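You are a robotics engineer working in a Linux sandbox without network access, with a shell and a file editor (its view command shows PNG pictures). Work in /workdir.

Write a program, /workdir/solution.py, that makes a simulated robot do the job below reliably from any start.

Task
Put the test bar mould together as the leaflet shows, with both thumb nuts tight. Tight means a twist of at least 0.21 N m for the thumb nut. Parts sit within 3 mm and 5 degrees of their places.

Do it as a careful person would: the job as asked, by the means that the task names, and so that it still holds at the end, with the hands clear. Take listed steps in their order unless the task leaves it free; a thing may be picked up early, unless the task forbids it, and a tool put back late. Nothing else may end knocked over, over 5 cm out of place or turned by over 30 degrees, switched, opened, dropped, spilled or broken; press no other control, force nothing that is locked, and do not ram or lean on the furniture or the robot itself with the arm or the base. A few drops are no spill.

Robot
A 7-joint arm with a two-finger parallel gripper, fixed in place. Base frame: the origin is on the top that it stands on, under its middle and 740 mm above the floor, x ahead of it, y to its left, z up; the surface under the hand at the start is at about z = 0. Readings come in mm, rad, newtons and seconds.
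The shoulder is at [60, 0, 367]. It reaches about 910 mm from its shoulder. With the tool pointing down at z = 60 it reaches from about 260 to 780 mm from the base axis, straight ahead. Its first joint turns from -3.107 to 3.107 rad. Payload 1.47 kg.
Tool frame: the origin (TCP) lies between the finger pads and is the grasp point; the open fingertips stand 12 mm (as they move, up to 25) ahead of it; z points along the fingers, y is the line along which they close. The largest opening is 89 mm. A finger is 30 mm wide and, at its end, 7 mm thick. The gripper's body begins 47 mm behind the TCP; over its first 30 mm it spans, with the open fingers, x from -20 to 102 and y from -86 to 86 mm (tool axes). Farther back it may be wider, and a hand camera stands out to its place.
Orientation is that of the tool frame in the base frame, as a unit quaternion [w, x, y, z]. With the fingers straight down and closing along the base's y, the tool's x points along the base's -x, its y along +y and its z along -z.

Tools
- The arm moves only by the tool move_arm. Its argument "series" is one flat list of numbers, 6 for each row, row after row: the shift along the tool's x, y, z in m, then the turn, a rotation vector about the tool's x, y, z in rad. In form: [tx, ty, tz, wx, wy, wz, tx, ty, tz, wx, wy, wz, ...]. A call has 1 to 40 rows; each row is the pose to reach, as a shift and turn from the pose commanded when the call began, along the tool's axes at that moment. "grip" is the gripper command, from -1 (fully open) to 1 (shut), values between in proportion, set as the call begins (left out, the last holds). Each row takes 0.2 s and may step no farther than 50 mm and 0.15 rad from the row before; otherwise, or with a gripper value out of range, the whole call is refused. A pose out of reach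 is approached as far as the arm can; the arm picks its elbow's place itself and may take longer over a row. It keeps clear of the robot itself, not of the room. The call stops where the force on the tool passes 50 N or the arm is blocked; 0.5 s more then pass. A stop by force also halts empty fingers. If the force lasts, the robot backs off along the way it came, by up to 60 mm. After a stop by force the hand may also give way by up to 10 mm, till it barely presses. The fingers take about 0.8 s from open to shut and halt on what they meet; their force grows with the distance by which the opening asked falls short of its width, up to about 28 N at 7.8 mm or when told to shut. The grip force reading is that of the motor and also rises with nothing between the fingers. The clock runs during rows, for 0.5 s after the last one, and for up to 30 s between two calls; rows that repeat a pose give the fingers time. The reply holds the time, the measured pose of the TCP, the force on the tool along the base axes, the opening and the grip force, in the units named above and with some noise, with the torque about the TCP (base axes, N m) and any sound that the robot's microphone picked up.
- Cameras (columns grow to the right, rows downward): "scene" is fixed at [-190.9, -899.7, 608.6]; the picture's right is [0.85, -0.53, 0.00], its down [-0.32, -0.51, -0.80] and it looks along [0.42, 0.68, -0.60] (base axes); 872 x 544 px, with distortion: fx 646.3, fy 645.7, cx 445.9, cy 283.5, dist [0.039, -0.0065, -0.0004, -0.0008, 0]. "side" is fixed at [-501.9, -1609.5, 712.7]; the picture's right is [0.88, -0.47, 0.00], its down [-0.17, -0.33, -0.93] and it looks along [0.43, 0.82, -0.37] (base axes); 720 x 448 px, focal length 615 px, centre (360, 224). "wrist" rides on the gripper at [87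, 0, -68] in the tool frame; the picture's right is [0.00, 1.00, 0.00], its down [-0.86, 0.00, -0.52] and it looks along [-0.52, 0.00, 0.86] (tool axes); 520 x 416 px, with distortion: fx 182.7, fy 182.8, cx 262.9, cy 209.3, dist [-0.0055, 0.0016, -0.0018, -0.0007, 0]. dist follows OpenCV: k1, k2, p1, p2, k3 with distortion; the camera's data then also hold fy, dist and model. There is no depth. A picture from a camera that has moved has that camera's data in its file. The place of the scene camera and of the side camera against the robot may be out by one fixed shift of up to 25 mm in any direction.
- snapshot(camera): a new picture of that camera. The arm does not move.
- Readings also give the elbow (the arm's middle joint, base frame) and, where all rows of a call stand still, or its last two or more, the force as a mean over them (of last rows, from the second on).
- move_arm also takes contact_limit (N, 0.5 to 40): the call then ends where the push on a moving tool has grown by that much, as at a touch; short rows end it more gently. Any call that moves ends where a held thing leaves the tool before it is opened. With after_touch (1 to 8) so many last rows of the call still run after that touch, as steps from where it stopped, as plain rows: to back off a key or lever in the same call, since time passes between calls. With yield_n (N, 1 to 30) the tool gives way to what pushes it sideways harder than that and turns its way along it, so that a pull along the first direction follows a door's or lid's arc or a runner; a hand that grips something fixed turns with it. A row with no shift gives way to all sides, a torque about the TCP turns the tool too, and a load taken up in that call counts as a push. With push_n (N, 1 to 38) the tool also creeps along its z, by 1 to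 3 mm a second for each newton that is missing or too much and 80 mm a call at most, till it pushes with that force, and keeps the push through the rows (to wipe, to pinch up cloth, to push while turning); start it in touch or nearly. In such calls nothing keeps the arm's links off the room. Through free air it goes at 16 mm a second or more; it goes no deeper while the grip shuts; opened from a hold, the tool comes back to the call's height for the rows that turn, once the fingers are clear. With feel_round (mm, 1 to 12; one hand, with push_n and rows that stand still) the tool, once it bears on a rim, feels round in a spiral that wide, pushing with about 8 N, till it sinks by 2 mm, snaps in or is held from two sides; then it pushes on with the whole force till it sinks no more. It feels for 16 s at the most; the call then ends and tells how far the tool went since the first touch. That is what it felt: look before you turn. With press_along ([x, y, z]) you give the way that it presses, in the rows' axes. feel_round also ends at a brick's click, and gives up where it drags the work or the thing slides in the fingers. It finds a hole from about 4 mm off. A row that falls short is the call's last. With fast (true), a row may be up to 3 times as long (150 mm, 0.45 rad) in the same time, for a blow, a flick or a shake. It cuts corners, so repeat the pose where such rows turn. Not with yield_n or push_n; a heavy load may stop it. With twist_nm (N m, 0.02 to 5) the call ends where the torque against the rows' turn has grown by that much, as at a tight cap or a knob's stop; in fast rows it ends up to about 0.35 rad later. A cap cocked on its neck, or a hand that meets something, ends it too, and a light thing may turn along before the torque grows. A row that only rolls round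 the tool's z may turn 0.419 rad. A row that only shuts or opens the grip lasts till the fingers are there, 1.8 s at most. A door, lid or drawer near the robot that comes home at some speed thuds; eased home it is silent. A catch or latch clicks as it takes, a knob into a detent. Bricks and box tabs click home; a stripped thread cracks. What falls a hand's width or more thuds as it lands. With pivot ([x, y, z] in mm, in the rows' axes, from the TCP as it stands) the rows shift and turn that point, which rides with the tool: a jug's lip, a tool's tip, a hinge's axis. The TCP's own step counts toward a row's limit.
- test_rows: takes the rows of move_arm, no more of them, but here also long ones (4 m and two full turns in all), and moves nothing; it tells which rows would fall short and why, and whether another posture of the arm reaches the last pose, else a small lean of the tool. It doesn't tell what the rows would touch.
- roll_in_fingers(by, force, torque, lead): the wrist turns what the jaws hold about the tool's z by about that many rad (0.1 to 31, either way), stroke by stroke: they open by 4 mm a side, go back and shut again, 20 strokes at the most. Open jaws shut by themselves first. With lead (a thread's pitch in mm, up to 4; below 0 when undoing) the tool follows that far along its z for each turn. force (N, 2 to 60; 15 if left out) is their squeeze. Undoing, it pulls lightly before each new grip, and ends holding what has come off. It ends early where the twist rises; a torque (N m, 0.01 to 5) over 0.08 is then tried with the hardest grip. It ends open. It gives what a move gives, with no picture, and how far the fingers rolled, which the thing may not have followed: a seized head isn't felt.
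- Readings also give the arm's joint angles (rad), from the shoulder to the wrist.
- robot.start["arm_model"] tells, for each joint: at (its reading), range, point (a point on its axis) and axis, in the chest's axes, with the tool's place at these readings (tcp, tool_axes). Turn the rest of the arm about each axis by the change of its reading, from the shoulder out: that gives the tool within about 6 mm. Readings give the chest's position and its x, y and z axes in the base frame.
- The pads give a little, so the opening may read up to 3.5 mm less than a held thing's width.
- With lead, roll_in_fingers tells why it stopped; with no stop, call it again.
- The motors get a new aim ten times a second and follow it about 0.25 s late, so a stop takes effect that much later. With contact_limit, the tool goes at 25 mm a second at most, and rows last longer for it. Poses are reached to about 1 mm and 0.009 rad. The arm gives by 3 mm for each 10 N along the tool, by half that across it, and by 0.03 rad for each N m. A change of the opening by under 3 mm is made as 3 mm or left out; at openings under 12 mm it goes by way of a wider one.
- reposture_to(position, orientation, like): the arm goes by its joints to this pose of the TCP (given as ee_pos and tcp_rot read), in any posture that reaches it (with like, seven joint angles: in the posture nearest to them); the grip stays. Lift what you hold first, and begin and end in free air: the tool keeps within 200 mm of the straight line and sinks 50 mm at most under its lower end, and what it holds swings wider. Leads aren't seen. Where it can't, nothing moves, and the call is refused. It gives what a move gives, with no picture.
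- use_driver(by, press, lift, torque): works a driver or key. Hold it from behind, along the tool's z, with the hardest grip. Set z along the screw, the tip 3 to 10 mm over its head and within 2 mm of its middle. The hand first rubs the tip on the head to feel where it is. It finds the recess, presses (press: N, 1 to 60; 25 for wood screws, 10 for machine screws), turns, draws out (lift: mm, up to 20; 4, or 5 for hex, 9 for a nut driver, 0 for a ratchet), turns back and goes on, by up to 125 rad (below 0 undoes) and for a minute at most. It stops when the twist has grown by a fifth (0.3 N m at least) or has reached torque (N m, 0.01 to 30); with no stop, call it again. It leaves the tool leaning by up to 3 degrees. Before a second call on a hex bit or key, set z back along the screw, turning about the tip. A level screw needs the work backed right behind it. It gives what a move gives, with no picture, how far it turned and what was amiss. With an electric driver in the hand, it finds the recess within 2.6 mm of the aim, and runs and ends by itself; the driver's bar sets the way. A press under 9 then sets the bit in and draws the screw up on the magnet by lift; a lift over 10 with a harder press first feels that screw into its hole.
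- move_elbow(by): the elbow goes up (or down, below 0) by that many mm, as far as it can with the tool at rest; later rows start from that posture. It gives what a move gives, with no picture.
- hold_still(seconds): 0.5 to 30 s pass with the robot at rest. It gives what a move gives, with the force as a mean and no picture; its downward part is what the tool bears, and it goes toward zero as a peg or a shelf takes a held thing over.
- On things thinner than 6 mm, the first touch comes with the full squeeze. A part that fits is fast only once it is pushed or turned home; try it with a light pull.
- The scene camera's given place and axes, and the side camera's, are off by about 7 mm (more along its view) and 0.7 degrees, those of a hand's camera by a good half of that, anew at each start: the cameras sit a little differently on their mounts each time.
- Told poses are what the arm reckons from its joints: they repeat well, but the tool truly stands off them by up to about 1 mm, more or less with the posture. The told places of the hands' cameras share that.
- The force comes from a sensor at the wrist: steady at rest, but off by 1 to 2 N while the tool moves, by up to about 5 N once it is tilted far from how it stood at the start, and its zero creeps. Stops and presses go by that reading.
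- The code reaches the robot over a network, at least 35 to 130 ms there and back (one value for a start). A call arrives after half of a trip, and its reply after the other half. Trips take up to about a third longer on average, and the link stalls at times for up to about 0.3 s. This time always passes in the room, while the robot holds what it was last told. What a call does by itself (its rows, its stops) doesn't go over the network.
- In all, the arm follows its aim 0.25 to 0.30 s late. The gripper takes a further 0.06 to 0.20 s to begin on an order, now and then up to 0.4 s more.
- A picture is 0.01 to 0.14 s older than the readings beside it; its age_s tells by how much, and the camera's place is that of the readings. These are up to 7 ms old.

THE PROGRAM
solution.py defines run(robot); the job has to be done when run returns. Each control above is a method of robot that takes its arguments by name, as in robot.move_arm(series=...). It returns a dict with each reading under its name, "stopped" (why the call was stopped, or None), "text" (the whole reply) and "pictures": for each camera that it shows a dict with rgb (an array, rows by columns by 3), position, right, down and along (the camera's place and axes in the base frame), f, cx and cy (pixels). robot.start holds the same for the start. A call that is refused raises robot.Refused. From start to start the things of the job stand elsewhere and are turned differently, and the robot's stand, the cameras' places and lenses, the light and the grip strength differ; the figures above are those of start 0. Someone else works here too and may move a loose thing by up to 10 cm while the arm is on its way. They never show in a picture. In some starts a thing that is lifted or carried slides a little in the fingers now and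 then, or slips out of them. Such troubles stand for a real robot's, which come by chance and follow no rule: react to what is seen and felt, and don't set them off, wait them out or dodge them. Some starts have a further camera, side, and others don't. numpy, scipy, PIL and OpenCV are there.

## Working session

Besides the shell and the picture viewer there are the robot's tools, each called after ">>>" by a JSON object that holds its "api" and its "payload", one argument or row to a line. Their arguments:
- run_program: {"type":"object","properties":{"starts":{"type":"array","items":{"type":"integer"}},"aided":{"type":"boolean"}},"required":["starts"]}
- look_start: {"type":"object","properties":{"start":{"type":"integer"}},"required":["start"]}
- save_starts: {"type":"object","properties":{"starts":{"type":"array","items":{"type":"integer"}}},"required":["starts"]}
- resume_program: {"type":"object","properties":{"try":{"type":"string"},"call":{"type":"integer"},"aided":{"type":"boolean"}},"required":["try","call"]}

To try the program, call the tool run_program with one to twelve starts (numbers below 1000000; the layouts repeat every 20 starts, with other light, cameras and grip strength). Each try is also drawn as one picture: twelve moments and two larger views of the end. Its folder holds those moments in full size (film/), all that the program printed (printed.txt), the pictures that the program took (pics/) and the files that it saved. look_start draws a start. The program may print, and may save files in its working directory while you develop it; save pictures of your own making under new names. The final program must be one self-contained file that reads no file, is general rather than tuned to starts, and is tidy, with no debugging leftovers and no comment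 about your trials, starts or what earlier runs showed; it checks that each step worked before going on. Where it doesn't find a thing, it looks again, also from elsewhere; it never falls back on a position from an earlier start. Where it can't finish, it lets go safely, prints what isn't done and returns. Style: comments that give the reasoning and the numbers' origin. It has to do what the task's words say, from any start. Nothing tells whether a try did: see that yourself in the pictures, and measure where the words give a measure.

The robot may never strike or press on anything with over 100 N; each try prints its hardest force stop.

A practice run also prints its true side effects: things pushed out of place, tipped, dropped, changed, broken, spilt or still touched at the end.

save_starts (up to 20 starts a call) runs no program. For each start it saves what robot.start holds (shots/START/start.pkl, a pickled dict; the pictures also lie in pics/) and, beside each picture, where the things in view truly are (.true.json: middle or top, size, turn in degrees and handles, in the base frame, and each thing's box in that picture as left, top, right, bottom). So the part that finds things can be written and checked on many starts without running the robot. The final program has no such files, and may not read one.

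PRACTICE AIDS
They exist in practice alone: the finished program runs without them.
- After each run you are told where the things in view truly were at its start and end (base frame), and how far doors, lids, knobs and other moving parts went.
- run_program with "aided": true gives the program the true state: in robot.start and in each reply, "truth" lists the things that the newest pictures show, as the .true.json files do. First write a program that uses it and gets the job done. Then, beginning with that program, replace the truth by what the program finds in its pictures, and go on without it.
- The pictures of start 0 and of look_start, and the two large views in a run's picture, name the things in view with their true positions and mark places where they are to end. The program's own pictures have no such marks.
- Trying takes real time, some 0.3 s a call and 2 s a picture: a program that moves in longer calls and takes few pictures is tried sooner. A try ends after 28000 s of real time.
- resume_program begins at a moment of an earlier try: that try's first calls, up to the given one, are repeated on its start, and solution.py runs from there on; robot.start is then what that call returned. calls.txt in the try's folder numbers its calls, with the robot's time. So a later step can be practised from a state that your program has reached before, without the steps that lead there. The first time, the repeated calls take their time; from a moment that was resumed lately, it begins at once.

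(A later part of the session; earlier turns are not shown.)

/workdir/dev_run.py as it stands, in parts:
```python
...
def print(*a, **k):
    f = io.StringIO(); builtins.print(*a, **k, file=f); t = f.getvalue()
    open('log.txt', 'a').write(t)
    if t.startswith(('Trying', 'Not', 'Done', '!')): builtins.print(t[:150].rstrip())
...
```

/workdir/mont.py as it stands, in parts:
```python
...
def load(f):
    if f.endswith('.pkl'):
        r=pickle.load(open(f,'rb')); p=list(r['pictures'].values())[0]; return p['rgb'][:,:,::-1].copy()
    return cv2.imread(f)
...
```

```bash
cd /workdir; cat src/g_job.py dev_run.py
```

```text
# ------------------------------------------------------------------- the job

# How far a held part may seem off in its own axes: the camera's place is good to
# about 1 mm, and the part can slide and swing between the pads.
IN_HAND = (1, 1.5, 1, 0.002, 0.015, 0.003)
# Larger slides (down) and swings (about the line between the pads) to search from.
SLIDES = list(itertools.product((0, 3, 6, 9), (0, -0.1, 0.1, -0.2, 0.2)))
# The height at which each kind first meets the mould on its way down.
ENTRY = {BAR: STUD_TOP, STRAP: STUD_TOP, NUT: STUD_TOP - 1.5, DIVIDER: PLATE_TOP + BAR_HEIGHT,
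         BLOCK: PLATE_TOP + BAR_HEIGHT}
# Chamfers catch an error of about a millimetre. If a part does not go in, it is
# tried again and turned a little; on a second visit, moved that much to each side.
NUDGES = ([pose(), pose(), pose(yaw=0.015), pose(yaw=-0.015)],
          [pose(), pose(1.3), pose(-1.3), pose(0, 1.3), pose(0, -1.3)])
# Forces in N: a first touch, and a push that beats the friction on a pin.
TOUCH, PUSH = 5.0, 13.0
# Twists in N m. The task asks for 0.21; a third more covers the sensor's error.
TIGHT, TWIST_STOP = 0.28, 0.32
RUN_DOWN = 2 * PI * THREAD_LENGTH / THREAD_PITCH


class Job:
    def __init__(self, robot):
        self.arm = Arm(robot)
        self.robot = robot  #dev
        self.scene = Scene(robot, self.arm)
        self.planner = Planner(self.arm, self.scene)
        # The held part and its plan, and the tool's pose in its frame: as it was
        # grasped, and as last seen.
        self.held = self.plan = self.grasp = self.hold = None
        self.attempts, self.rolled = 0, 0.0

    def note_hold(self, part, hold=None):
        self.held, self.hold = part, hold
        self.arm.load = inverse(hold) @ part.shape.solids if part else boxes()

    def over(self, tool, height=CARRY):
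        return at_height(tool, self.arm.carried(), height)

    def travel(self, *line):
        """Go to the carrying height over the first of some tool poses, ready to go through them."""
        try:
            self.arm.travel(self.scene.obstacles(), self.over(line[0]), *line)
        except Setback:
            self.planner.shunned.append(line[0])
            raise

    def rise(self):
        """Straight up to the carrying height, by way of a side step if the slab is above."""
        start = self.arm.aim
        low, top = shifted(start, z=27), self.over(start, max(CARRY, lowest(start @ self.arm.carried())))
        for reach, way in itertools.product((0, 25, 50, 90), np.arange(8) * PI / 4):
            x, y = reach * math.cos(way), reach * math.sin(way)
            corners = [low, shifted(low, x, y), shifted(top, x, y)]
            if all(clearance(tool @ self.arm.load, SLAB) > 4 for tool in steps_through(corners, 15, 1)):
                self.arm.move(*(corners if reach else [top]), step=15)
                return

    def lower(self, target, force):
        """Down to a little under a tool pose, till the push has grown by a force;
        gives how far short of the pose that was."""
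        self.arm.move(shifted(target, z=-1.5), step=2, contact_limit=force)
        return self.arm.tool[2, 3] - target[2, 3]

    # ---- taking and putting down

    def come_over(self, part, hold):
        """Go over a loose part, look at it, and give the tool pose of a hold on it."""
        planned = part.at @ hold
        self.travel(planned)
        view = self.scene.look()
        self.scene.confirm(view, part)
        if distance(planned, part.at @ hold) > 5:
            raise Setback("the %s lies differently than planned for" % part.shape.name)
        target = view.to_arm @ part.at @ hold
        self.arm.move(self.over(target), self.over(target, max(50, part.at[2, 3] + part.shape.height + 10)), step=15)
        return target

    def take(self, plan):
        """Pick a part up. It is looked at from above and again between the open
        fingers, since someone may move it while the hand is on its way."""
        arm, scene, (part, start, hold, _) = self.arm, self.scene, plan
        shape, part.at = part.shape, start
        if not arm.move(self.come_over(part, hold), step=5, contact_limit=6):
            print(arm.stopped)  #dev
            raise Setback("the fingers did not get round the %s" % shape.name)
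        view, start = scene.look(), part.at
        scene.confirm(view, part, AS_SEEN)
        held_at = inverse(part.at) @ view.tool
        part.at = shifted(start, *(part.at - start)[:2, 3])
        if np.abs(held_at[:2, 3] - hold[:2, 3]).max() > 3.5:
            raise Setback("the %s has shifted" % shape.name)
        arm.grip(0)
        print('grip %.1f' % arm.opening, arm.force, six(inverse(hold) @ held_at))  #dev
        if abs(arm.opening - shape.width) > 3.5:
            arm.grip(shape.opening)
            raise Setback("the fingers missed the %s" % shape.name)
        # Closing centres the part and squares it to the pads.
        self.plan, self.attempts = plan, 0
        self.grasp = shifted(hold, *(held_at - hold)[:3, 3] * [1, 0, 1])
        self.note_hold(part, self.grasp)
        scene.loose.remove(part)
        self.rise()
        self.check_grip()

    def check_grip(self):
        part = self.held
        if abs(self.arm.opening - part.shape.width) > 3.5:
            self.scene.last_seen = (self.arm.tool @ inverse(self.hold))[:3, 3]
            print('! dropped', part.shape.name, self.scene.last_seen.round(), self.arm.opening)  #dev
            self.note_hold(None)
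            raise Setback("the %s has left the fingers" % part.shape.name)

    def look_in_hand(self):
        """A picture that tells the held part's place between the fingers."""
        self.check_grip()
        part, view = self.held, self.scene.look(past_load=False)
        starts = [shifted(view.tool @ twist([0, 0, 0, 0, swing, 0]) @ inverse(self.grasp), z=-slide)
                  for slide, swing in SLIDES]
        # A divider shows so few edges that a wrong pose may match a little better by chance.
        share = refit(part, [view], IN_HAND, boxes(), starts, 0.6 if part.shape is DIVIDER else 0.88)
        print('hand', six(self.grasp @ inverse(view.tool) @ part.at), '%.2f %d' % match(part, [view], boxes()), end=' ')  #dev
        if share < 0.5:
            raise Setback("the %s can't be made out between the fingers" % part.shape.name)
        self.note_hold(part, inverse(part.at) @ view.tool)
        if distance(self.grasp, self.hold) > 2.5:
            self.grasp = self.hold
        view.mask(part.solids)
        return view

    def release(self, at):
        """Let go of the held part, which is now at a pose, and give it."""
        part = self.held
        self.arm.grip(part.shape.opening)
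        self.note_hold(None)
        part.at = at
        self.scene.loose.append(part)
        self.rise()
        return part

    def set_down(self, places):
        """Put the held part at the easiest of some places in the plate's frame."""
        scene, part = self.scene, self.held
        for _, place in self.planner.best_places(part.shape, places, scene.plate.at, self.hold, scene.solids()):
            at = scene.plate.at @ place
            self.travel(at @ self.hold)
            with contextlib.suppress(Setback):
                self.look_in_hand()
            self.check_grip()
            self.arm.move(shifted(at @ self.hold, z=25), step=15)
            if self.lower(shifted(at @ self.hold, z=-2), TOUCH) < 12:
                self.release(at)
                return
            self.rise()
        raise Setback("no place was found to put the %s down" % part.shape.name)

    def put_back(self):
        """A divider goes back into its holder, since it stands nowhere else."""
        part = self.held
        spare = [] if part.shape is DIVIDER else self.planner.spare_places(part)
        self.set_down([(0, inverse(self.scene.plate.at) @ part.home)] + spare)

    def drag(self, part):
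        """Draw a flat part nearer, with a fingertip on its top."""
        arm = self.arm
        arm.grip(0)
        hold, shift = self.planner.drag(part)
        print('drag', show(part.at), six(hold), shift.round())  #dev
        if self.lower(shifted(self.come_over(part, hold), z=-3), TOUCH) < 7:
            # The arm gives about 2 mm under the 9 N or so that hold the part.
            pressing = shifted(arm.aim, z=-2.5)
            arm.move(pressing, shifted(pressing, *shift), step=8)
            print('drawn', show(arm.tool), arm.force, arm.stopped)  #dev
        self.rise()
        arm.grip(FULL_OPENING)
        self.scene.lose(part, shifted(part.at, *shift))

    def fetch(self, shape, goals):
        """Take a part so that it can go to one of the goals. One that lies badly for
        this is first moved to a better place."""
        scene = self.scene
        for _ in range(4):
            scene.search()
            # One that is stuck in the mould is in the way of any other.
            parts = [part for part in scene.lying(shape) if part.at[2, 3] > PLATE_TOP - 3] or scene.lying(shape)
            if not parts:
                raise Setback("no %s was found" % shape.name)
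            self.arm.grip(shape.opening)
            plan = self.planner.choose(parts, goals)
            if plan:
                self.take(plan)
                return
            plan = shape is not DIVIDER and self.planner.choose(parts, self.planner.spare_places(parts[0]))
            if plan:
                self.take(plan)
                self.set_down([(0, plan.goal)])
            elif shape in (BAR, STRAP):
                self.drag(min(parts, key=lambda part: np.linalg.norm(part.at[:3, 3] - SHOULDER)))
            else:
                break
        raise Setback("no way was found to take the %s" % shape.name)

    # ---- putting in

    def measure(self, views):
        """Add a picture to those of this visit to the mould, and give the mould's
        pose as the arm would reach it."""
        views.append(self.look_in_hand())
        return views[-1].to_arm @ self.scene.mould_in([views[0], views[-1]][:len(views)])

    def insert(self, goal):
        """Lower the held part to a pose in the plate's frame, at or over its seat. The
        first look is from over the plate's middle, where edges show on both sides,
        and a little farther from the robot, where the arm has more room."""
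        arm, shape, views = self.arm, self.held.shape, []
        aside = self.scene.plate.at @ shifted(goal, x=-goal[0, 3]) @ self.hold
        outward = aside[:2, 3] - SHOULDER[:2]
        arm.travel(self.scene.obstacles(), self.over(shifted(aside, *(25 * outward / np.linalg.norm(outward)))))
        plate, depth = self.measure(views), ENTRY[shape] - goal[2, 3]
        self.travel(plate @ goal @ self.hold)
        for index, nudge in enumerate(NUDGES[self.attempts > 1]):
            arm.move(plate @ pose(z=depth + 5) @ goal @ self.hold, step=10)
            plate = self.measure(views)
            lower = self.hook_in if shape is DIVIDER else self.slip_on
            short = lower(plate @ goal @ nudge, depth)
            print('in short %.1f' % short, arm.force, six(inverse(plate @ goal) @ arm.tool @ inverse(self.hold)), bool(arm.stopped))  #dev
            self.check_grip()
            # After a stop, the hand eases off by up to 2.5 mm. A part that keeps ending
            # a little higher may hang lower than it seems; the look afterwards will tell.
            if short < min(4 + 3 * index, depth / 2.4):
                return
            arm.move(shifted(arm.aim, z=depth + 5 - short), step=10)
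        raise Setback("the %s did not go in" % shape.name)

    def slip_on(self, at, depth):
        """Lower a part with holes onto its pins; gives how far short of `at` it ends."""
        arm, target = self.arm, at @ self.hold
        arm.move(shifted(target, z=depth + 4))
        short = self.lower(target, TOUCH)
        print('down %.1f' % short, end=' ')  #dev
        # Feeling round is for a part on the rim: one on a pin would drag the plate.
        if short > depth - 2.5:
            arm.feel(3, PUSH - 3)
            target[:2, 3], short = arm.tool[:2, 3], arm.tool[2, 3] - target[2, 3]
            print('feel %.1f' % short, arm.stopped and arm.stopped[16:50], end=' ')  #dev
        return self.lower(target, PUSH) if 3.5 < short < depth - 2.5 else short

    def hook_in(self, at, depth):
        """Lower a divider into its slots. It has little play lengthwise and would swing
        in the fingers if one end caught. So one end goes in first, well clear of its
        slot's back, and slides up to that; then the other end comes down."""
        arm, hand, others = self.arm, hand_boxes(DIVIDER.width), self.scene.solids()

        def tilted(end, along, up, share=1.0):
            # Tilted by 0.11 rad, the ends are 14 mm apart in height; the low one goes 7 mm in.
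            corner = pose(end * DIVIDER.length / 2, 0, 7)
            tilt = corner @ twist([0, 0, 0, 0, 0.11 * end * share, 0]) @ inverse(corner)
            return at @ pose(end * along, 0, depth - 7 + up) @ tilt @ self.hold

        ends = sorted((1, -1), key=lambda end: self.planner.effort(tilted(end, 0, 0), hand, others))
        end = next((end for end in ends if arm.can_move(tilted(end, -3, 11), tilted(end, -3, 0),
                                                        tilted(end, 2, 0), at @ self.hold)), None)
        if end is None:
            arm.shunned.append(arm.joints)
            raise Setback("the arm has no room to tilt the divider")
        arm.move(tilted(end, -3, 11), step=10)
        if not arm.move(tilted(end, -3, 0), step=1.5, contact_limit=3.5):
            caught = (arm.tool - tilted(end, -3, 0))[2, 3]
            if caught > 3:
                print('low end caught', end=' ')  #dev
                return depth - 7 + caught
        arm.move(tilted(end, 3, 0), step=0.5, contact_limit=3)
        # It stays 0.3 mm into the touch, so that the arm's slack can't take it away.
        along = end * at[:3, 0] @ (arm.tool - tilted(end, 0, 0))[:3, 3] + 0.3
        print('end', end, 'along %.1f' % along, bool(arm.stopped), end=' ')  #dev
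        arm.move(*[tilted(end, along, 0, share) for share in np.linspace(5 / 6, 0, 6)], contact_limit=4)
        print('level', bool(arm.stopped), end=' ')  #dev
        return self.lower(at @ pose(end * along) @ self.hold, TOUCH + 2)

    def fill(self, shape, seat):
        """Bring a part to its seat. A nut is let go where its thread begins, and a
        divider may be let go part way in if the slab leaves the hand no room."""
        scene = self.scene
        lifts = {NUT: [THREAD_LENGTH], DIVIDER: [0, 4, 8, 12, 15]}.get(shape, [0])
        goals = [(z / 3, pose(z=z) @ seat) for z in lifts]
        if self.held and self.attempts >= 2:
            # Twice is enough with one hold; another may do better.
            self.planner.shunned.append(scene.plate.at @ self.plan.goal @ self.plan.hold)
            self.attempts = 0
            self.put_back()
        if not self.held:
            self.fetch(shape, goals)
        self.attempts += 1
        self.insert(self.plan.goal)
        rest = goals[0][1]
        part = self.release(scene.plate.at @ rest)
        if not (scene.sits(part, rest, [scene.look()]) or scene.sits(part, rest, scene.look_twice(part.at[:3, 3], 170))):
            raise Setback("the %s does not sit in its place" % shape.name)
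        scene.loose.remove(part)
        scene.place(shape, seat)

    def tighten(self, seat):
        """Screw a nut down, stroke by stroke, till the wrist measures the twist.
        The strokes are plain rows, which keep the tool on the stud's axis."""
        arm, scene = self.arm, self.scene
        arm.grip(NUT.opening)
        line = self.planner.stroke(seat)
        self.travel(*line)
        view = scene.look()
        stud = view.to_arm @ scene.mould_in([view]) @ seat
        start, end = (shifted(tool, *(stud - scene.plate.at @ seat)[:3, 3]) for tool in line)
        arm.move(self.over(start))
        if not arm.move(start, step=4, contact_limit=TOUCH):
            raise Setback("the fingers did not get round the nut")
        twisted = 0.0
        while twisted < TIGHT:
            if self.rolled > 2.2 * RUN_DOWN:
                raise Setback("the nut turns on and on")
            arm.move(start, turn=0.41)
            zero = arm.torque[2]
            arm.grip(0)
            print('grip %.1f' % arm.opening, arm.force, '%.2f' % (arm.torque[2] - zero), end=' ')  #dev
            if abs(arm.opening - NUT.width) > 3.5:
                raise Setback("the fingers missed the nut")
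            # A stop takes 0.3 s, so the pace is slow wherever the nut may be nearly down.
            quick = self.rolled < RUN_DOWN - 6 and twisted < 0.1
            arm.move(end, turn=0.41 if quick else 0.08, twist_nm=TWIST_STOP / 2 if quick else TWIST_STOP)
            self.rolled += max(0.5, angle_between(start, arm.tool))
            print('roll %.1f' % self.rolled, show(arm.tool), arm.force, '%.2f' % (arm.torque[2] - zero), arm.stopped, end=' ')  #dev
            if arm.stopped:
                # A stop lets the arm's spring relax; this winds it up again.
                arm.move(arm.aim @ pose(yaw=0.03))
            twisted = arm.torque[2] - zero
            print('%.2f' % twisted)  #dev
            arm.grip(NUT.opening)
        self.rise()

    # ---- the whole

    def recover(self):
        """Get the hand back into free air, and the mould's place right."""
        if self.held:
            self.arm.grip(0)
            with contextlib.suppress(Setback):
                self.check_grip()
        elif self.arm.opening < NUT.opening and self.rolled:
            self.arm.grip(NUT.opening)
        self.rise()
        if self.scene.mould_in_doubt:
            self.scene.find_mould_again()

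    def persist(self, step, *arguments):
        """Do a step, and again after each setback."""
        self.arm.shunned, self.planner.shunned, self.rolled = [], [], 0.0
        for attempt in range(10):
            try:
                if attempt:
                    self.recover()
                return step(*arguments)
            except Setback as trouble:
                print("Trying again:", trouble)
                dump(self, 'setback')  #dev
        raise Setback("gave up after ten attempts")

    def assemble(self):
        scene = self.scene
        scene.survey()
        for shape, places in seats():
            # Seats near the robot are the hardest, so they get the choice of parts.
            for seat in sorted(places, key=lambda at: (scene.plate.at @ at)[0, 3]):
                if any(k is shape and distance(at, seat) < 5 for k, at in scene.placed):  #dev
                    if shape is NUT and scene.placed[-1][1][0, 3] == seat[0, 3] and 'tighten' in TAG: self.persist(self.tighten, seat)  #dev
                    continue  #dev
                dump(self, shape.name)  #dev
                self.persist(self.fill, shape, seat)
                if shape is NUT:
                    dump(self, 'tighten')  #dev
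                    self.persist(self.tighten, seat)
        print("Done.")


def run(robot):
    job = Job(robot)
    try:
        job.assemble()
    except Setback as trouble:
        print("Not done:", trouble)
    except SystemExit:  #dev
        pass  #dev

import pickle, base64, re
STATE = None; TAG = ''
import builtins, io
def print(*a, **k):
    f = io.StringIO(); builtins.print(*a, **k, file=f); t = f.getvalue()
    open('log.txt', 'a').write(t)
    if t.startswith(('Trying', 'Not', 'Done', '!')): builtins.print(t[:150].rstrip())
class Counted:
    refs = 0
    def __init__(s, r): s.r, s.start, s.Refused, s.time, s.truth = r, r.start, r.Refused, r.start['time_s'], {}; s.last = r.start
    def __getattr__(s, n):
        def f(**k):
            try: out = getattr(s.r, n)(**k)
            except s.Refused as e:
                s.refs += 1; s.refs < 8 and print('REF', *([np.round(k['position']), np.round(k['like'], 1), np.round(s.last['joint angles'], 1)] if 'like' in k else [n, str(e)[:200]])); raise
            if 'left the tool' in str(out.get('stopped')) or n != 'test_rows' and re.search('thud|click|crack|sound|heard', out.get('text', '')): print('! slip?', n, out['time_s'], np.round(s.last['ee_pos']), np.round(out['ee_pos']), out['finger_gap'], re.findall('.{0,20}(?:thud|click|crack|sound|heard).{0,30}', out['text']))
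            if n == 'reposture_to' and (out['stopped'] or np.abs(np.array(out['joint angles']) - k['like']).max() > 0.25): print('OFF', np.round(s.last['joint angles'], 2), 'like', np.round(k['like'], 2), 'got', np.round(out['joint angles'], 2), np.round(k['position']), np.round(out['ee_pos']))
            s.time = out.get('time_s', s.time); s.last = out if 'joint angles' in out else s.last
            return out
        return f
SH = {s.name: s for s in (PLATE, BAR, STRAP, DIVIDER, BLOCK, NUT, HOLDER, LEAFLET)}
def dump(job, tag=''):
    sc = job.scene; d = lambda p: p and (p.shape.name, p.at)
    pickle.dump(dict(m=sc.mount, t=sc.told_mount, one=[d(p) for p in (sc.plate, sc.leaflet, sc.holder, job.held)], loose=[d(p) for p in sc.loose],
                     placed=[(k.name, a) for k, a in sc.placed], aim=job.arm.aim, fp=sc.first_places, hold=job.hold, tag=tag, table=job.arm.table, plan=job.plan and tuple(job.plan)[1:]), open('state_%.1f.pkl' % job.robot.time, 'wb'))
    print('== %s @%.1f' % (tag, job.robot.time), job.robot.refs or ''); job.robot.refs = 0
def restore(job):
    s = pickle.loads(base64.b64decode(STATE)); sc = job.scene; u = lambda p: p and Part(SH[p[0]], p[1])
    sc.mount, sc.told_mount, job.arm.aim, job.hold = s['m'], s['t'], s['aim'], s['hold']
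    sc.plate, sc.leaflet, sc.holder, job.held = map(u, s['one']); sc.loose = [u(p) for p in s['loose']]; [sc.place(SH[k], a) for k, a in s['placed']]
    global TAG; TAG = s.get('tag', ''); job.note_hold(job.held, job.hold); job.plan = s.get('plan') and Plan(job.held, *s['plan'])
    job.grasp = job.hold; sc.survey = lambda: None; sc.first_places = s.get('fp', []); sc.last_seen = sc.plate.at[:3, 3]; job.arm.table = s.get("table") if "table" in s else cv2.convexHull(np.vstack([SHOULDER[:2], *[np.array(p) + d for p in sc.first_places for d in oblong(30, 30)], sc.leaflet.at[:2, 3]]).astype(np.float32))
_Job = Job
def Job(robot):
    if STATE: robot.start.setdefault('arm_model', {'range': RANGE})
    job = _Job(Counted(robot))
    if STATE: restore(job)
    return job
```

```bash
cd /workdir; cat core.py; cat t24.py; cat t18.py; cat fake.py; ls runs | tail -30; df -h /workdir | tail -1
```

```text
import glob,pickle
for _f in sorted(glob.glob('/workdir/src/[a-y]_*.py')): exec(compile(open(_f).read(),_f,'exec'))
np.set_printoptions(precision=3,suppress=True,linewidth=170)
def overlay(view,parts,others=None,sc=2,crop=None):
    im=cv2.resize(view.rgb[:,:,::-1],None,fx=sc,fy=sc,interpolation=cv2.INTER_CUBIC)
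    m=cv2.resize(view.clear,None,fx=sc,fy=sc,interpolation=cv2.INTER_NEAREST)
    cs,_=cv2.findContours(m,cv2.RETR_LIST,cv2.CHAIN_APPROX_NONE); cv2.drawContours(im,cs,-1,(255,0,255),1)
    for p in parts:
        o=joined(solids_of(q for q in parts if q is not p),boxes() if others is None else others)
        pl,f,n,w=view.edges(p,1.5,o); at=view.pixels(carry(p.at,pl)); ok=(np.abs(((at-f)*n).sum(1))<1)&(w>.3)
        for u,k in zip(at,ok): cv2.circle(im,tuple(int(round(x*16)) for x in (u+.5)*sc-.5),16,(0,255,0) if k else (0,0,255),-1,cv2.LINE_AA,4)
    if crop: im=im[crop[1]*sc:crop[3]*sc,crop[0]*sc:crop[2]*sc]
    return im
import json,os
NOM=np.eye(4); NOM[:3,:3]=np.array([[0,1,0],[-0.8563,0,-0.5165],[-0.5165,0,0.8563]]).T; NOM[:3,3]=[86.6,0,-68]
def load_view(png,opening=89,mount=None):
    p=json.load(open(png[:-4]+'.json')); p['rgb']=cv2.imread(png)[:,:,::-1].copy(); v=View(p)
    if mount is not None: v.eye=v.told@mount
    if 'wrist' in png: v.mask_hand(v.told@inverse(NOM),opening)
    return v
def wrist_files(run): return sorted(glob.glob(run+'/pics/*_wrist.png'),key=lambda f:int(os.path.basename(f).split('_')[0]))[1:]
def show(a): return '(%.1f,%.1f,%.1f|%.1f)'%(*a[:3,3],math.degrees(heading(a)))
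NAMES={'slotted end bar':BAR,'clamp strap':STRAP,'divider strip':DIVIDER,'stop block':BLOCK,'thumb nut':NUT}
PLATES={1:(240,150,-90),5:(550,-240,180),7:(240,50,-90),9:(240,-150,-90),10:(240,-200,-90),15:(240,-150,-90)}
def truth(i):
    T={}
    for c in ['scene','wrist','side']:
        for t in json.load(open(f'/workdir/shots/{i%20}/pics/000_{c}.true.json'))['things']: T[(t['name'],tuple(t['centre']))]=t
    P=[];plate=leaf=None
    for t in T.values():
        x,y=t['centre'][:2]; a=math.radians(t['yaw'])
        if t['name'] in NAMES:
            sh=NAMES[t['name']]; P.append(Part(sh,pose(x,y,HOLDER_FLOOR if sh is DIVIDER else 0,a+(PI/2 if sh in (BAR,STRAP) else 0))))
        if t['name']=='mould base plate': plate=Part(PLATE,pose(x,y,0,a))
        if t['name']=='leaflet': leaf=Part(LEAFLET,pose(x,y,0,a)@pose(0,-96.5))
    if plate is None: x,y,a=PLATES[i%20]; plate=Part(PLATE,pose(x,y,0,math.radians(a)))
    return plate,leaf,P
def start_of(run): return int(run.rstrip('/').split('start')[-1])
SH={s.name:s for s in (PLATE,BAR,STRAP,DIVIDER,BLOCK,NUT,HOLDER,LEAFLET)}
def state(run,t): return pickle.load(open(f'{run}/state_{t}.pkl','rb'))
def pic_index(run,t): return sum(1 for l in open(run+'/calls.txt') if l.split()[-1]=='snapshot' and float(l.split()[1])<t+0.15)
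def st_view(run,S,i,opening):
    f=wrist_files(run)[i]; p=json.load(open(f[:-4]+'.json')); p['rgb']=cv2.imread(f)[:,:,::-1].copy(); v=View(p); v.eye=v.told@S['m']; v.mask_hand(v.told@inverse(S['t']),opening); return v
from core import *
def views(run,t,n,opening):
    run='runs/'+run; S=state(run,t); i=pic_index(run,t); return S,[st_view(run,S,k,opening) for k in range(i,i+n)]
def draw(v,pts,c,r=40,sc=5,gain=1):
    u=v.pixels(np.array([c],float))[0].astype(int); x0,y0=np.clip(u-r,0,[520-2*r,416-2*r])
    im=cv2.resize((255*(v.rgb[y0:y0+2*r,x0:x0+2*r,::-1]/255.)**gain).astype(np.uint8),None,fx=sc,fy=sc,interpolation=cv2.INTER_CUBIC)
    for p in v.pixels(pts): cv2.circle(im,tuple(int(a) for a in (p-[x0,y0]+.5)*sc),1,(0,255,0),-1)
    return im
if __name__=='__main__':
    S,V=views('028_start14',527.7,4,40); row=[]
    at=pose(299,-196,13.4,math.radians(-138))
    import sys
    nutv=V
    row=[draw(v,np.zeros((0,3)),[299,-196,13],30,6) for v in V]
    S,V=views('028_start10',418.7,40,30); V=[v for v in V if np.linalg.norm(v.eye[:3,3]-[232,-324,9])<230 and abs(v.pixels(np.array([[232,-324,9.]]))[0]-[260,170]).max()<170][:4]
    row2=[draw(v,np.zeros((0,3)),[232,-324,9],30,6,0.5) for v in V]+[row[0]*0]*(4-len(V))
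    S,V=views('028_start17',345.1,30,30); H=S['one'][2][1]; V=[v for v in V if np.linalg.norm(v.eye[:3,3]-H[:3,3])<300 and abs(v.pixels(H[None,:3,3])[0]-[260,150]).max()<120][:2]
    pts=np.vstack([outline(oblong(50,85),11.5,0,3)[:,:3]]+[line((x,-85,19),(x,85,19),0,3)[:,:3] for x in (-50,-40,40,50)])
    row3=[draw(v,carry(H,pts),H[:3,3],120,3) for v in V]; row3+=[np.zeros((720,720,3),np.uint8)]*(2-len(V))
    cv2.imwrite('v/a.png',np.vstack([np.hstack(row),np.hstack(row2),np.hstack(row3)]))
from core import *
import sys
# montage of wrist pictures by call numbers range
run=sys.argv[1]; F=wrist_files(run); idx=list(map(int,sys.argv[2].split(',')))
crop=list(map(int,sys.argv[3].split(','))) if len(sys.argv)>3 else [0,0,520,416]; sc=float(sys.argv[4]) if len(sys.argv)>4 else 1
ims=[cv2.resize(cv2.imread(F[i])[crop[1]:crop[3],crop[0]:crop[2]],None,fx=sc,fy=sc,interpolation=cv2.INTER_CUBIC) for i in idx]
n=max(1,int(1600//ims[0].shape[1])); 
while len(ims)%n and len(ims)>n: ims.append(ims[0]*0)
cv2.imwrite('v/a.png',np.vstack([np.hstack(ims[k:k+n]) for k in range(0,len(ims),n)]))
from core import *
import sys,time,io
class Fake:
    class Refused(Exception): pass
    def __init__(s,i):
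        s.start=pickle.load(open(f'/workdir/shots/{i}/start.pkl','rb')); s.lim=np.array(s.start['arm_model']['range'])
        s.q=np.array(s.start['joint angles']); s.T=forward(s.q[None])[0][0]; s.gap=89; s.n=0; s.log=[]; s.width=0
    def reply(s):
        return dict(tcp_rot=np.roll(Rotation.from_matrix(s.T[:3,:3]).as_quat(),1),ee_pos=s.T[:3,3].copy(),force=[0,0,0],torque=[0,0,0],finger_gap=s.gap,stopped=None,text='every row is in reach',**{'joint angles':s.q})
    def move_arm(s,series,grip=None,**k):
        r=np.array(series).reshape(-1,6)*[1e3,1e3,1e3,1,1,1]; T0=s.arm.aim
        for x in r:
            s.T=T0@twist(x); q,c=postures(s.T,s.lim)
            if len(q): s.q=q[np.abs(q-s.q).sum(1).argmin()]
        if grip is not None: s.gap=max(s.width,(1-grip)/2*89)
        return s.reply()
    def test_rows(s,series): s.n+=1; return s.reply()
    def reposture_to(s,position,orientation,like):
        s.q=np.array(like); s.T=np.eye(4); s.T[:3,:3]=Rotation.from_quat(np.roll(orientation,-1)).as_matrix(); s.T[:3,3]=position; s.log.append(position); return s.reply()
def world(i):
    r=Fake(i); j=Job(r); r.arm=j.arm; sc=j.scene; sc.plate,sc.leaflet,sc.loose=truth(i)
    if sc.leaflet is None: sc.leaflet=Part(LEAFLET,sc.plate.at@pose(0,320-96.5))
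    for p in sc.loose:
        if p.shape is BAR and carry(inverse(p.at),sc.plate.at[:3,3])[1]>0: p.at=p.at@pose(yaw=PI)
    d=[p.at for p in sc.loose if p.shape is DIVIDER]; sc.holder=Part(HOLDER,pose(*np.mean(d,0)[:2,3],0,heading(d[0])))
    sc.told_mount=NOM; sc.first_places=[p.at[:2,3] for p in [sc.plate,*sc.loose]]
    sc.outline_table(); return r,j
if __name__=='__main__':
  for i in map(int,sys.argv[1:]):
    r,j=world(i); sc=j.scene; arm=j.arm; out=[]; t=time.time()
    for shape,places in seats():
        for seat in sorted(places,key=lambda at:(sc.plate.at@at)[0,3]):
            parts=[p for p in sc.loose if p.shape is shape]; part=parts[0]
            goals=[(0,seat)]+([(z/3,pose(z=z)@seat) for z in (4,8,12,15)] if shape is DIVIDER else [])
            r.width=0; arm.grip(shape.opening); r.n=0
            with contextlib.redirect_stdout(io.StringIO()) as f: plan=j.planner.choose(parts,goals)
            msg=shape.name.split()[-1][:3]
            if plan:
                part,part.at,hold,goal=plan; msg+='%.0f'%float(f.getvalue().split()[1]); r.log=[]
                t0=time.time(); f2=io.StringIO()
                try:
                  with contextlib.redirect_stdout(f2):
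                    j.travel(part.at@hold); msg+=':%d'%len(r.log); r.log=[]; arm.move(part.at@hold); r.width=shape.width; arm.grip(0); j.note_hold(part,hold); sc.loose.remove(part); j.rise()
                    aside=sc.plate.at@shifted(goal,x=-goal[0,3])@hold; o=aside[:2,3]-SHOULDER[:2]
                    arm.travel(sc.obstacles(),j.over(shifted(aside,*(25*o/np.linalg.norm(o))))); j.travel(sc.plate.at@goal@hold); msg+='%d'%len(r.log); arm.move(sc.plate.at@goal@hold)
                except Setback as e: msg+=' NOWAY'
                msg+=''.join('[%s]'%l.split()[1] for l in f2.getvalue().splitlines() if l.startswith('trip') and l.split()[1]!='80')+'/%.0fs'%(time.time()-t0)
                j.note_hold(None); j.rise()
            else: msg+=' NOPLAN'
            if part in sc.loose: sc.loose.remove(part)
            sc.place(shape,seat)
            if shape is NUT:
                with contextlib.redirect_stdout(io.StringIO()) as f: a,b=j.planner.stroke(seat)
                msg+=' s%s/%.1f'%(f.getvalue().split()[1],angle_between(a,b))
            out.append(msg)
    print(i,round(time.time()-t),' '.join(out),flush=True)
019_start8
020_start7
021_start13
022_start0
023_start17
023_start5
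023_start7
023_start8
024_start8
025_start14
025_start4
025_start5
025_start7
026_start5
027_start1
027_start14
027_start4
027_start7
028_start0
028_start1
028_start10
028_start11
028_start13
028_start14
028_start17
028_start2
028_start3
028_start8
029_start14
030_start14
/dev/vda        252G  2.8G   79G   4% /
```

View /workdir/start0/pics/000_scene.png

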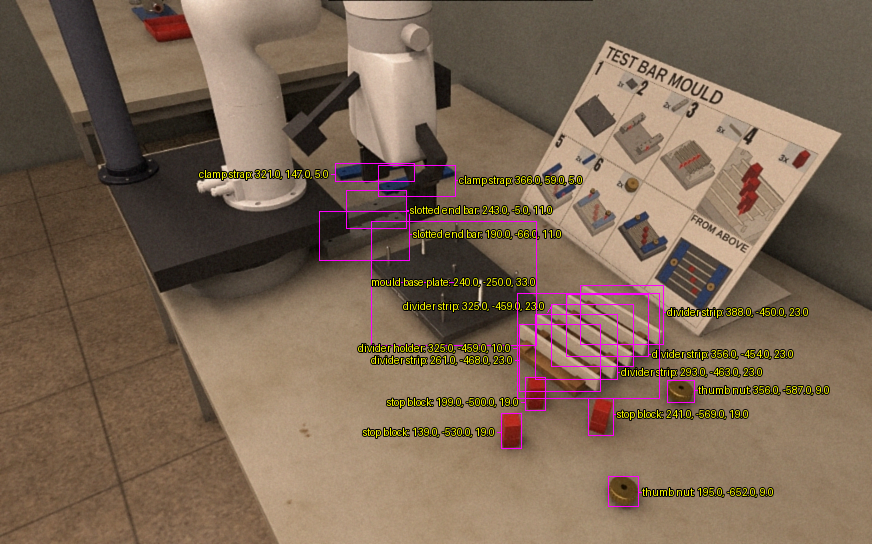

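```bash
cd /workdir; grep -h -E "^!|slip" runs/02[3-8]_*/log.txt | cut -c1-170; python3 -c "
import pickle;s=pickle.load(open('shots/0/start.pkl','rb'));print(s.keys());print(s['arm_model']['range'])"
```

```text
! [ 0.   0.   0.   3.  -0.   0.1 -0. ] [ 0.2  0.  -0.1  3.   0.   0.1  1.7] 7.994 4 29s [ 0.   1.4 -1.4] None
! [ 0.3  0.  -0.2  3.   0.   0.1 -1.6] [ 1.   0.1 -0.8  3.   0.4  0.1  3. ] 7.994 3 21s [-5.4 -0.2 -2.9] None
! [ 1.2  0.1 -1.   2.9  0.6  0.2  1.5] [ 1.2  0.1 -1.   3.   0.6  0.2  1.8] 0.175 1 4s [-9.4 -0.5 -0.7] the force on the tool passed its limit at 50 N (the readings are f
! [ 1.8  0.1 -1.6  2.9  0.5  0.3 -2.4] [ 1.9  0.1 -1.7  2.9  0.6  0.3 -2.5] 0.0 0 2s [-0.6  0.1 17.4] the jaws are shut, and hold nothing
! dropped divider [ 233. -166.   85.] 0.0
! dropped divider [ 335. -376.   85.] 0.0
! dropped clamp strap [ 259. -166.   85.] 0.0
! slip? reposture_to 418.7 [ 202. -581.  141.] [ 266. -329.  157.] 0.0 ['heard: thud']
! dropped stop block [ 265. -331.  101.] 0.0
! slip? move_arm 188.9 [414.  10.  53.] [413.  10. 128.] 0.0 []
! dropped divider [413.  10.  85.] 0.0
! slip? reposture_to 526.9 [ 174. -460.  117.] [ 309. -149.  126.] 0.0 ['heard: thud']
! dropped thumb nut [ 311. -154.   97.] 0.0
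! slip? reposture_to 441.8 [  81. -259.  148.] [-146. -262.  251.] 0.0 ['heard: thud, thud']
! slip? move_arm 443.3 [-146. -262.  251.] [-142. -263.  249.] 0.0 ['heard: thud']
! dropped stop block [-139. -263.  209.] 0.0
! slip? reposture_to 119.2 [192. 295. 115.] [251.  62. 114.] 0.0 []
! dropped end bar [273.  69.  85.] 0.0
! slip? move_arm 434.7 [ 526. -348.   31.] [ 525. -348.   97.] 0.0 []
! dropped thumb nut [ 524. -346.   66.] 0.0
dict_keys(['stopped', 'text', 'time_s', 'ee_pos', 'tcp_rot', 'force', 'torque', 'finger_gap', 'grasp_force', 'joint angles', 'elbow', 'chest position', 'chest axes', 'pictures', 'arm_model'])
[[-3.05433, 3.05433], [-2.02458, 2.05949], [-3.05433, 3.05433], [-0.05236, 3.15905], [-3.05433, 3.05433], [-1.65806, 3.10669], [-3.05433, 3.05433]]
```

```bash
cd /workdir; ls runs/028_start14; sed -n 150,185p runs/028_start14/calls.txt; sed -n 1,60p runs/028_start0/log.txt | cut -c1-220
```

```text
calls.txt
film
film.png
log.txt
pics
printed.txt
solution.py
state_111.7.pkl
state_136.2.pkl
state_140.3.pkl
state_187.7.pkl
state_234.4.pkl
state_275.2.pkl
state_310.5.pkl
state_344.0.pkl
state_375.1.pkl
state_398.0.pkl
state_420.7.pkl
state_443.1.pkl
state_472.7.pkl
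state_501.6.pkl
state_509.2.pkl
state_526.9.pkl
state_527.7.pkl
state_57.2.pkl
state_589.1.pkl
state_720.9.pkl
state_721.7.pkl
state_753.2.pkl
state_783.9.pkl
state_812.5.pkl
state_839.1.pkl
state_866.3.pkl
state_894.2.pkl
state_919.5.pkl
state_947.3.pkl
state_973.3.pkl
150 229.4 s move_arm
151 231.2 s move_arm
152 232.0 s move_arm
153 233.2 s move_arm
154 234.4 s move_arm
155 234.4 s snapshot
156 235.3 s move_arm
157 245.4 s test_rows
158 245.5 s test_rows
159 247.4 s reposture_to
160 249.5 s reposture_to
161 251.6 s reposture_to
162 251.7 s test_rows
163 251.7 s snapshot
164 253.2 s move_arm
165 254.8 s move_arm
166 254.9 s snapshot
167 256.2 s move_arm
168 257.8 s move_arm
169 259.3 s reposture_to
170 259.4 s snapshot
171 259.6 s test_rows
172 260.4 s move_arm
173 260.4 s test_rows
174 262.0 s move_arm
175 262.1 s snapshot
176 262.2 s test_rows
177 263.0 s move_arm
178 265.2 s move_arm
179 268.2 s move_arm
180 270.0 s move_arm
181 272.5 s move_arm
182 273.8 s move_arm
183 275.2 s move_arm
184 275.2 s snapshot
185 276.1 s move_arm
base plate [('0.86', '(240.4,-250.2,0.0|90.1)'), ('0.57', '(544.4,-326.7,0.0|87.1)')]
leaflet [('0.73', '(478.5,-312.2,0.0|-92.7)'), ('0.59', '(474.5,-399.4,0.0|-92.5)')]
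pins [-80.6 -62.7]
mount [2.43 -0.44 -6.04|-0.003 0.003 -0.000] plate (239.8,-250.6,-0.0|-90.0) [0, 0, 0, 0, 0]
== end bar @57.5 
plan 3.0 (243.0,-5.8,0.0|1.0) [-1.68 0.00 -30.38|0.000 0.150 0.000] (-77.0,0.0,18.0|-90.0) 0
confirm 1.00 151 [-0.31 0.31 0.00|-0.000 0.000 -0.005] 4
confirm 0.98 151 [1.08 -0.70 0.31|-0.001 -0.002 -0.000] 4
grip 34.1 [-0.2  0.1 -0.1] [-1.22 -0.28 0.39|-0.002 0.000 0.005]
REF [335. -54. 129.] [ 0.8 -0.2 -0.7  2.9  1.8 -0.1 -1. ] [ 1.1 -0.2 -0.8  3.   2.3 -0.3 -2. ]
REF [328. -66. 112.] [ 0.9 -0.  -0.9  2.9  1.8 -0.  -0.9] [ 1.1 -0.2 -0.8  3.   2.3 -0.3 -2. ]
REF [341. -59. 136.] [ 0.6 -0.2 -0.5  2.9  1.7 -0.1 -1.1] [ 1.1 -0.2 -0.8  3.   2.3 -0.3 -2. ]
REF [341. -47. 134.] [ 0.7 -0.2 -0.7  2.9  1.8 -0.1 -1.1] [ 1.1 -0.2 -0.8  3.   2.3 -0.3 -2. ]
REF [ 393. -110.  160.] [-0.1 -0.1 -0.1  2.8  1.2  0.1 -0.1] [ 0.6 -0.2 -0.5  2.9  1.7 -0.1 -1.1]
REF [349. -23. 158.] [ 1.4 -0.4 -1.1  2.8  2.  -0.4 -1.7] [ 0.6 -0.2 -0.5  2.9  1.7 -0.1 -1.1]
REF [352.   3. 158.] [-0.2 -0.3  0.4  3.   1.   0.2 -0.7] [ 0.6 -0.2 -0.5  2.9  1.7 -0.1 -1.1]
hand [0.23 -0.20 0.14|-0.000 -0.002 0.003] 0.94 113 plate [-0.39 0.46 -0.72|0.001 0.000 -0.001] 0.98 143
hand [0.18 -0.24 0.03|-0.000 -0.001 0.004] 0.93 113 plate [-0.27 0.63 -1.06|0.003 0.006 -0.001] 0.98 107
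down 0.9 in short 0.9 [ 0.2  0.2 -2.4] [-0.01 -0.10 0.84|-0.001 0.006 -0.001] True
plate [-0.66 1.10 -1.35|0.006 0.004 0.002] 0.99 148
sits end bar [-0.30 0.35 1.16|-0.001 -0.000 -0.002] 0.89
== end bar @134.5 7
plan 2.3 (189.9,-66.6,0.0|2.2) [29.37 0.00 -31.76|0.000 -0.300 0.000] (77.0,0.0,18.0|90.0) 0
confirm 0.91 151 [1.88 1.12 -0.00|-0.000 -0.000 -0.002] 1
confirm 0.90 142 [-0.52 -0.76 -0.33|0.001 -0.003 -0.001] 1
grip 34.1 [ 0.4 -0.2 -0.1] [0.49 -0.75 -0.49|-0.003 -0.002 -0.002]
hand [0.33 -0.36 0.06|0.000 -0.003 0.003] 0.91 118 plate [0.36 -0.13 -0.55|0.004 0.003 -0.001] 0.92 219
hand [0.35 -0.42 0.07|0.000 -0.003 0.003] 0.89 119 plate [-0.64 -1.06 -1.58|0.002 0.008 -0.002] 0.88 205
down 49.8 feel 2.7 : it sank and bears again, or is h in short 2.7 [-0.2 -0.1 -2.3] [2.28 -0.54 2.75|-0.009 0.003 0.002] True
plate [-1.25 -1.15 -1.36|0.003 0.008 -0.005] 0.86 241
sits end bar [1.47 -0.75 1.39|-0.001 0.005 0.007] 0.98
== divider @169.8 
plan 0.7 (388.0,-449.9,11.5|-81.7) [0.00 0.00 -39.67|0.000 0.000 0.000] (0.0,-52.0,18.0|0.0) 0
confirm 1.00 79 [0.54 0.19 0.00|-0.000 -0.000 0.002] 8
confirm 1.00 77 [-0.08 -0.18 0.33|-0.000 0.000 0.000] 8
grip 5.9 [-0.2  0.2 -0.1] [-0.14 -0.25 0.71|-0.001 -0.000 0.001]
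hand [-0.15 -0.32 -0.25|-0.000 0.004 0.000] 0.94 33 plate [-0.14 -0.84 -0.57|0.001 -0.001 0.001] 0.94 247
hand [-0.07 -0.29 -0.10|-0.000 0.002 0.000] 1.00 33 plate [0.00 -0.98 -0.24|-0.000 -0.003 0.001] 0.90 273
end 1 along 1.9 True level False in short -0.5 [-1.1  1.5  3.2] [1.07 -0.14 -0.50|-0.001 0.003 -0.000] False
plate [0.12 -1.14 -0.33|-0.001 0.005 0.001] 0.90 307
sits divider [0.93 0.18 -0.33|-0.000 -0.003 0.005] 1.00
== divider @204.2 
plan 2.0 (261.3,-468.5,11.5|-81.8) [-7.00 0.00 -39.67|0.000 0.000 0.000] (0.0,-26.0,18.0|0.0) 0
confirm 1.00 76 [-0.17 -1.31 -0.00|-0.000 -0.000 0.003] 9
confirm 1.00 77 [0.25 -0.35 0.44|-0.000 -0.000 -0.005] 9
grip 5.9 [-0.2  0.3  0.3] [-0.33 0.05 0.60|0.001 -0.001 -0.003]
hand [-0.15 -0.37 -0.36|0.000 0.002 0.001] 0.93 38 plate [0.53 -0.68 -0.17|0.002 -0.001 0.002] 0.92 247
hand [0.22 -0.32 -0.12|0.000 0.002 0.001] 1.00 38 plate [0.32 -0.86 -0.57|0.002 0.003 0.002] 0.84 263
end 1 along 1.4 True level False in short 0.2 [-0.5  2.6  5.5] [1.40 0.04 0.18|0.008 -0.001 -0.002] False
plate [0.04 -0.76 -0.27|-0.001 0.010 -0.001] 0.86 295
sits divider [0.58 0.58 -0.39|-0.000 -0.004 -0.000] 1.00
== divider @237.3 
plan 2.3 (292.9,-463.9,11.5|-81.8) [-6.48 0.00 -41.64|0.000 -0.150 0.000] (0.0,0.0,18.0|0.0) 0
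confirm 1.00 77 [-0.36 -0.98 0.00|-0.000 0.000 -0.000] 7
confirm 0.99 76 [0.77 -0.44 1.03|-0.000 0.000 -0.001] 7
grip 5.9 [-0.1  0.3  0.2] [-0.67 -0.51 2.27|0.000 -0.002 0.000]
hand [-0.30 -0.35 -1.04|0.000 -0.000 0.002] 0.97 38 plate [0.19 -0.45 0.06|0.000 0.004 -0.001] 0.93 267
hand [-0.27 -0.29 -0.83|0.000 0.000 0.001] 0.99 38 plate [0.03 -0.53 -0.23|-0.000 0.008 -0.000] 0.76 290
end -1 along 2.2 False level False in short -0.0 [-0.7  1.2  5.7] [-1.44 0.50 -0.01|0.000 -0.003 -0.000] False
plate [0.02 -0.68 -0.28|-0.001 0.012 0.001] 0.88 317
```

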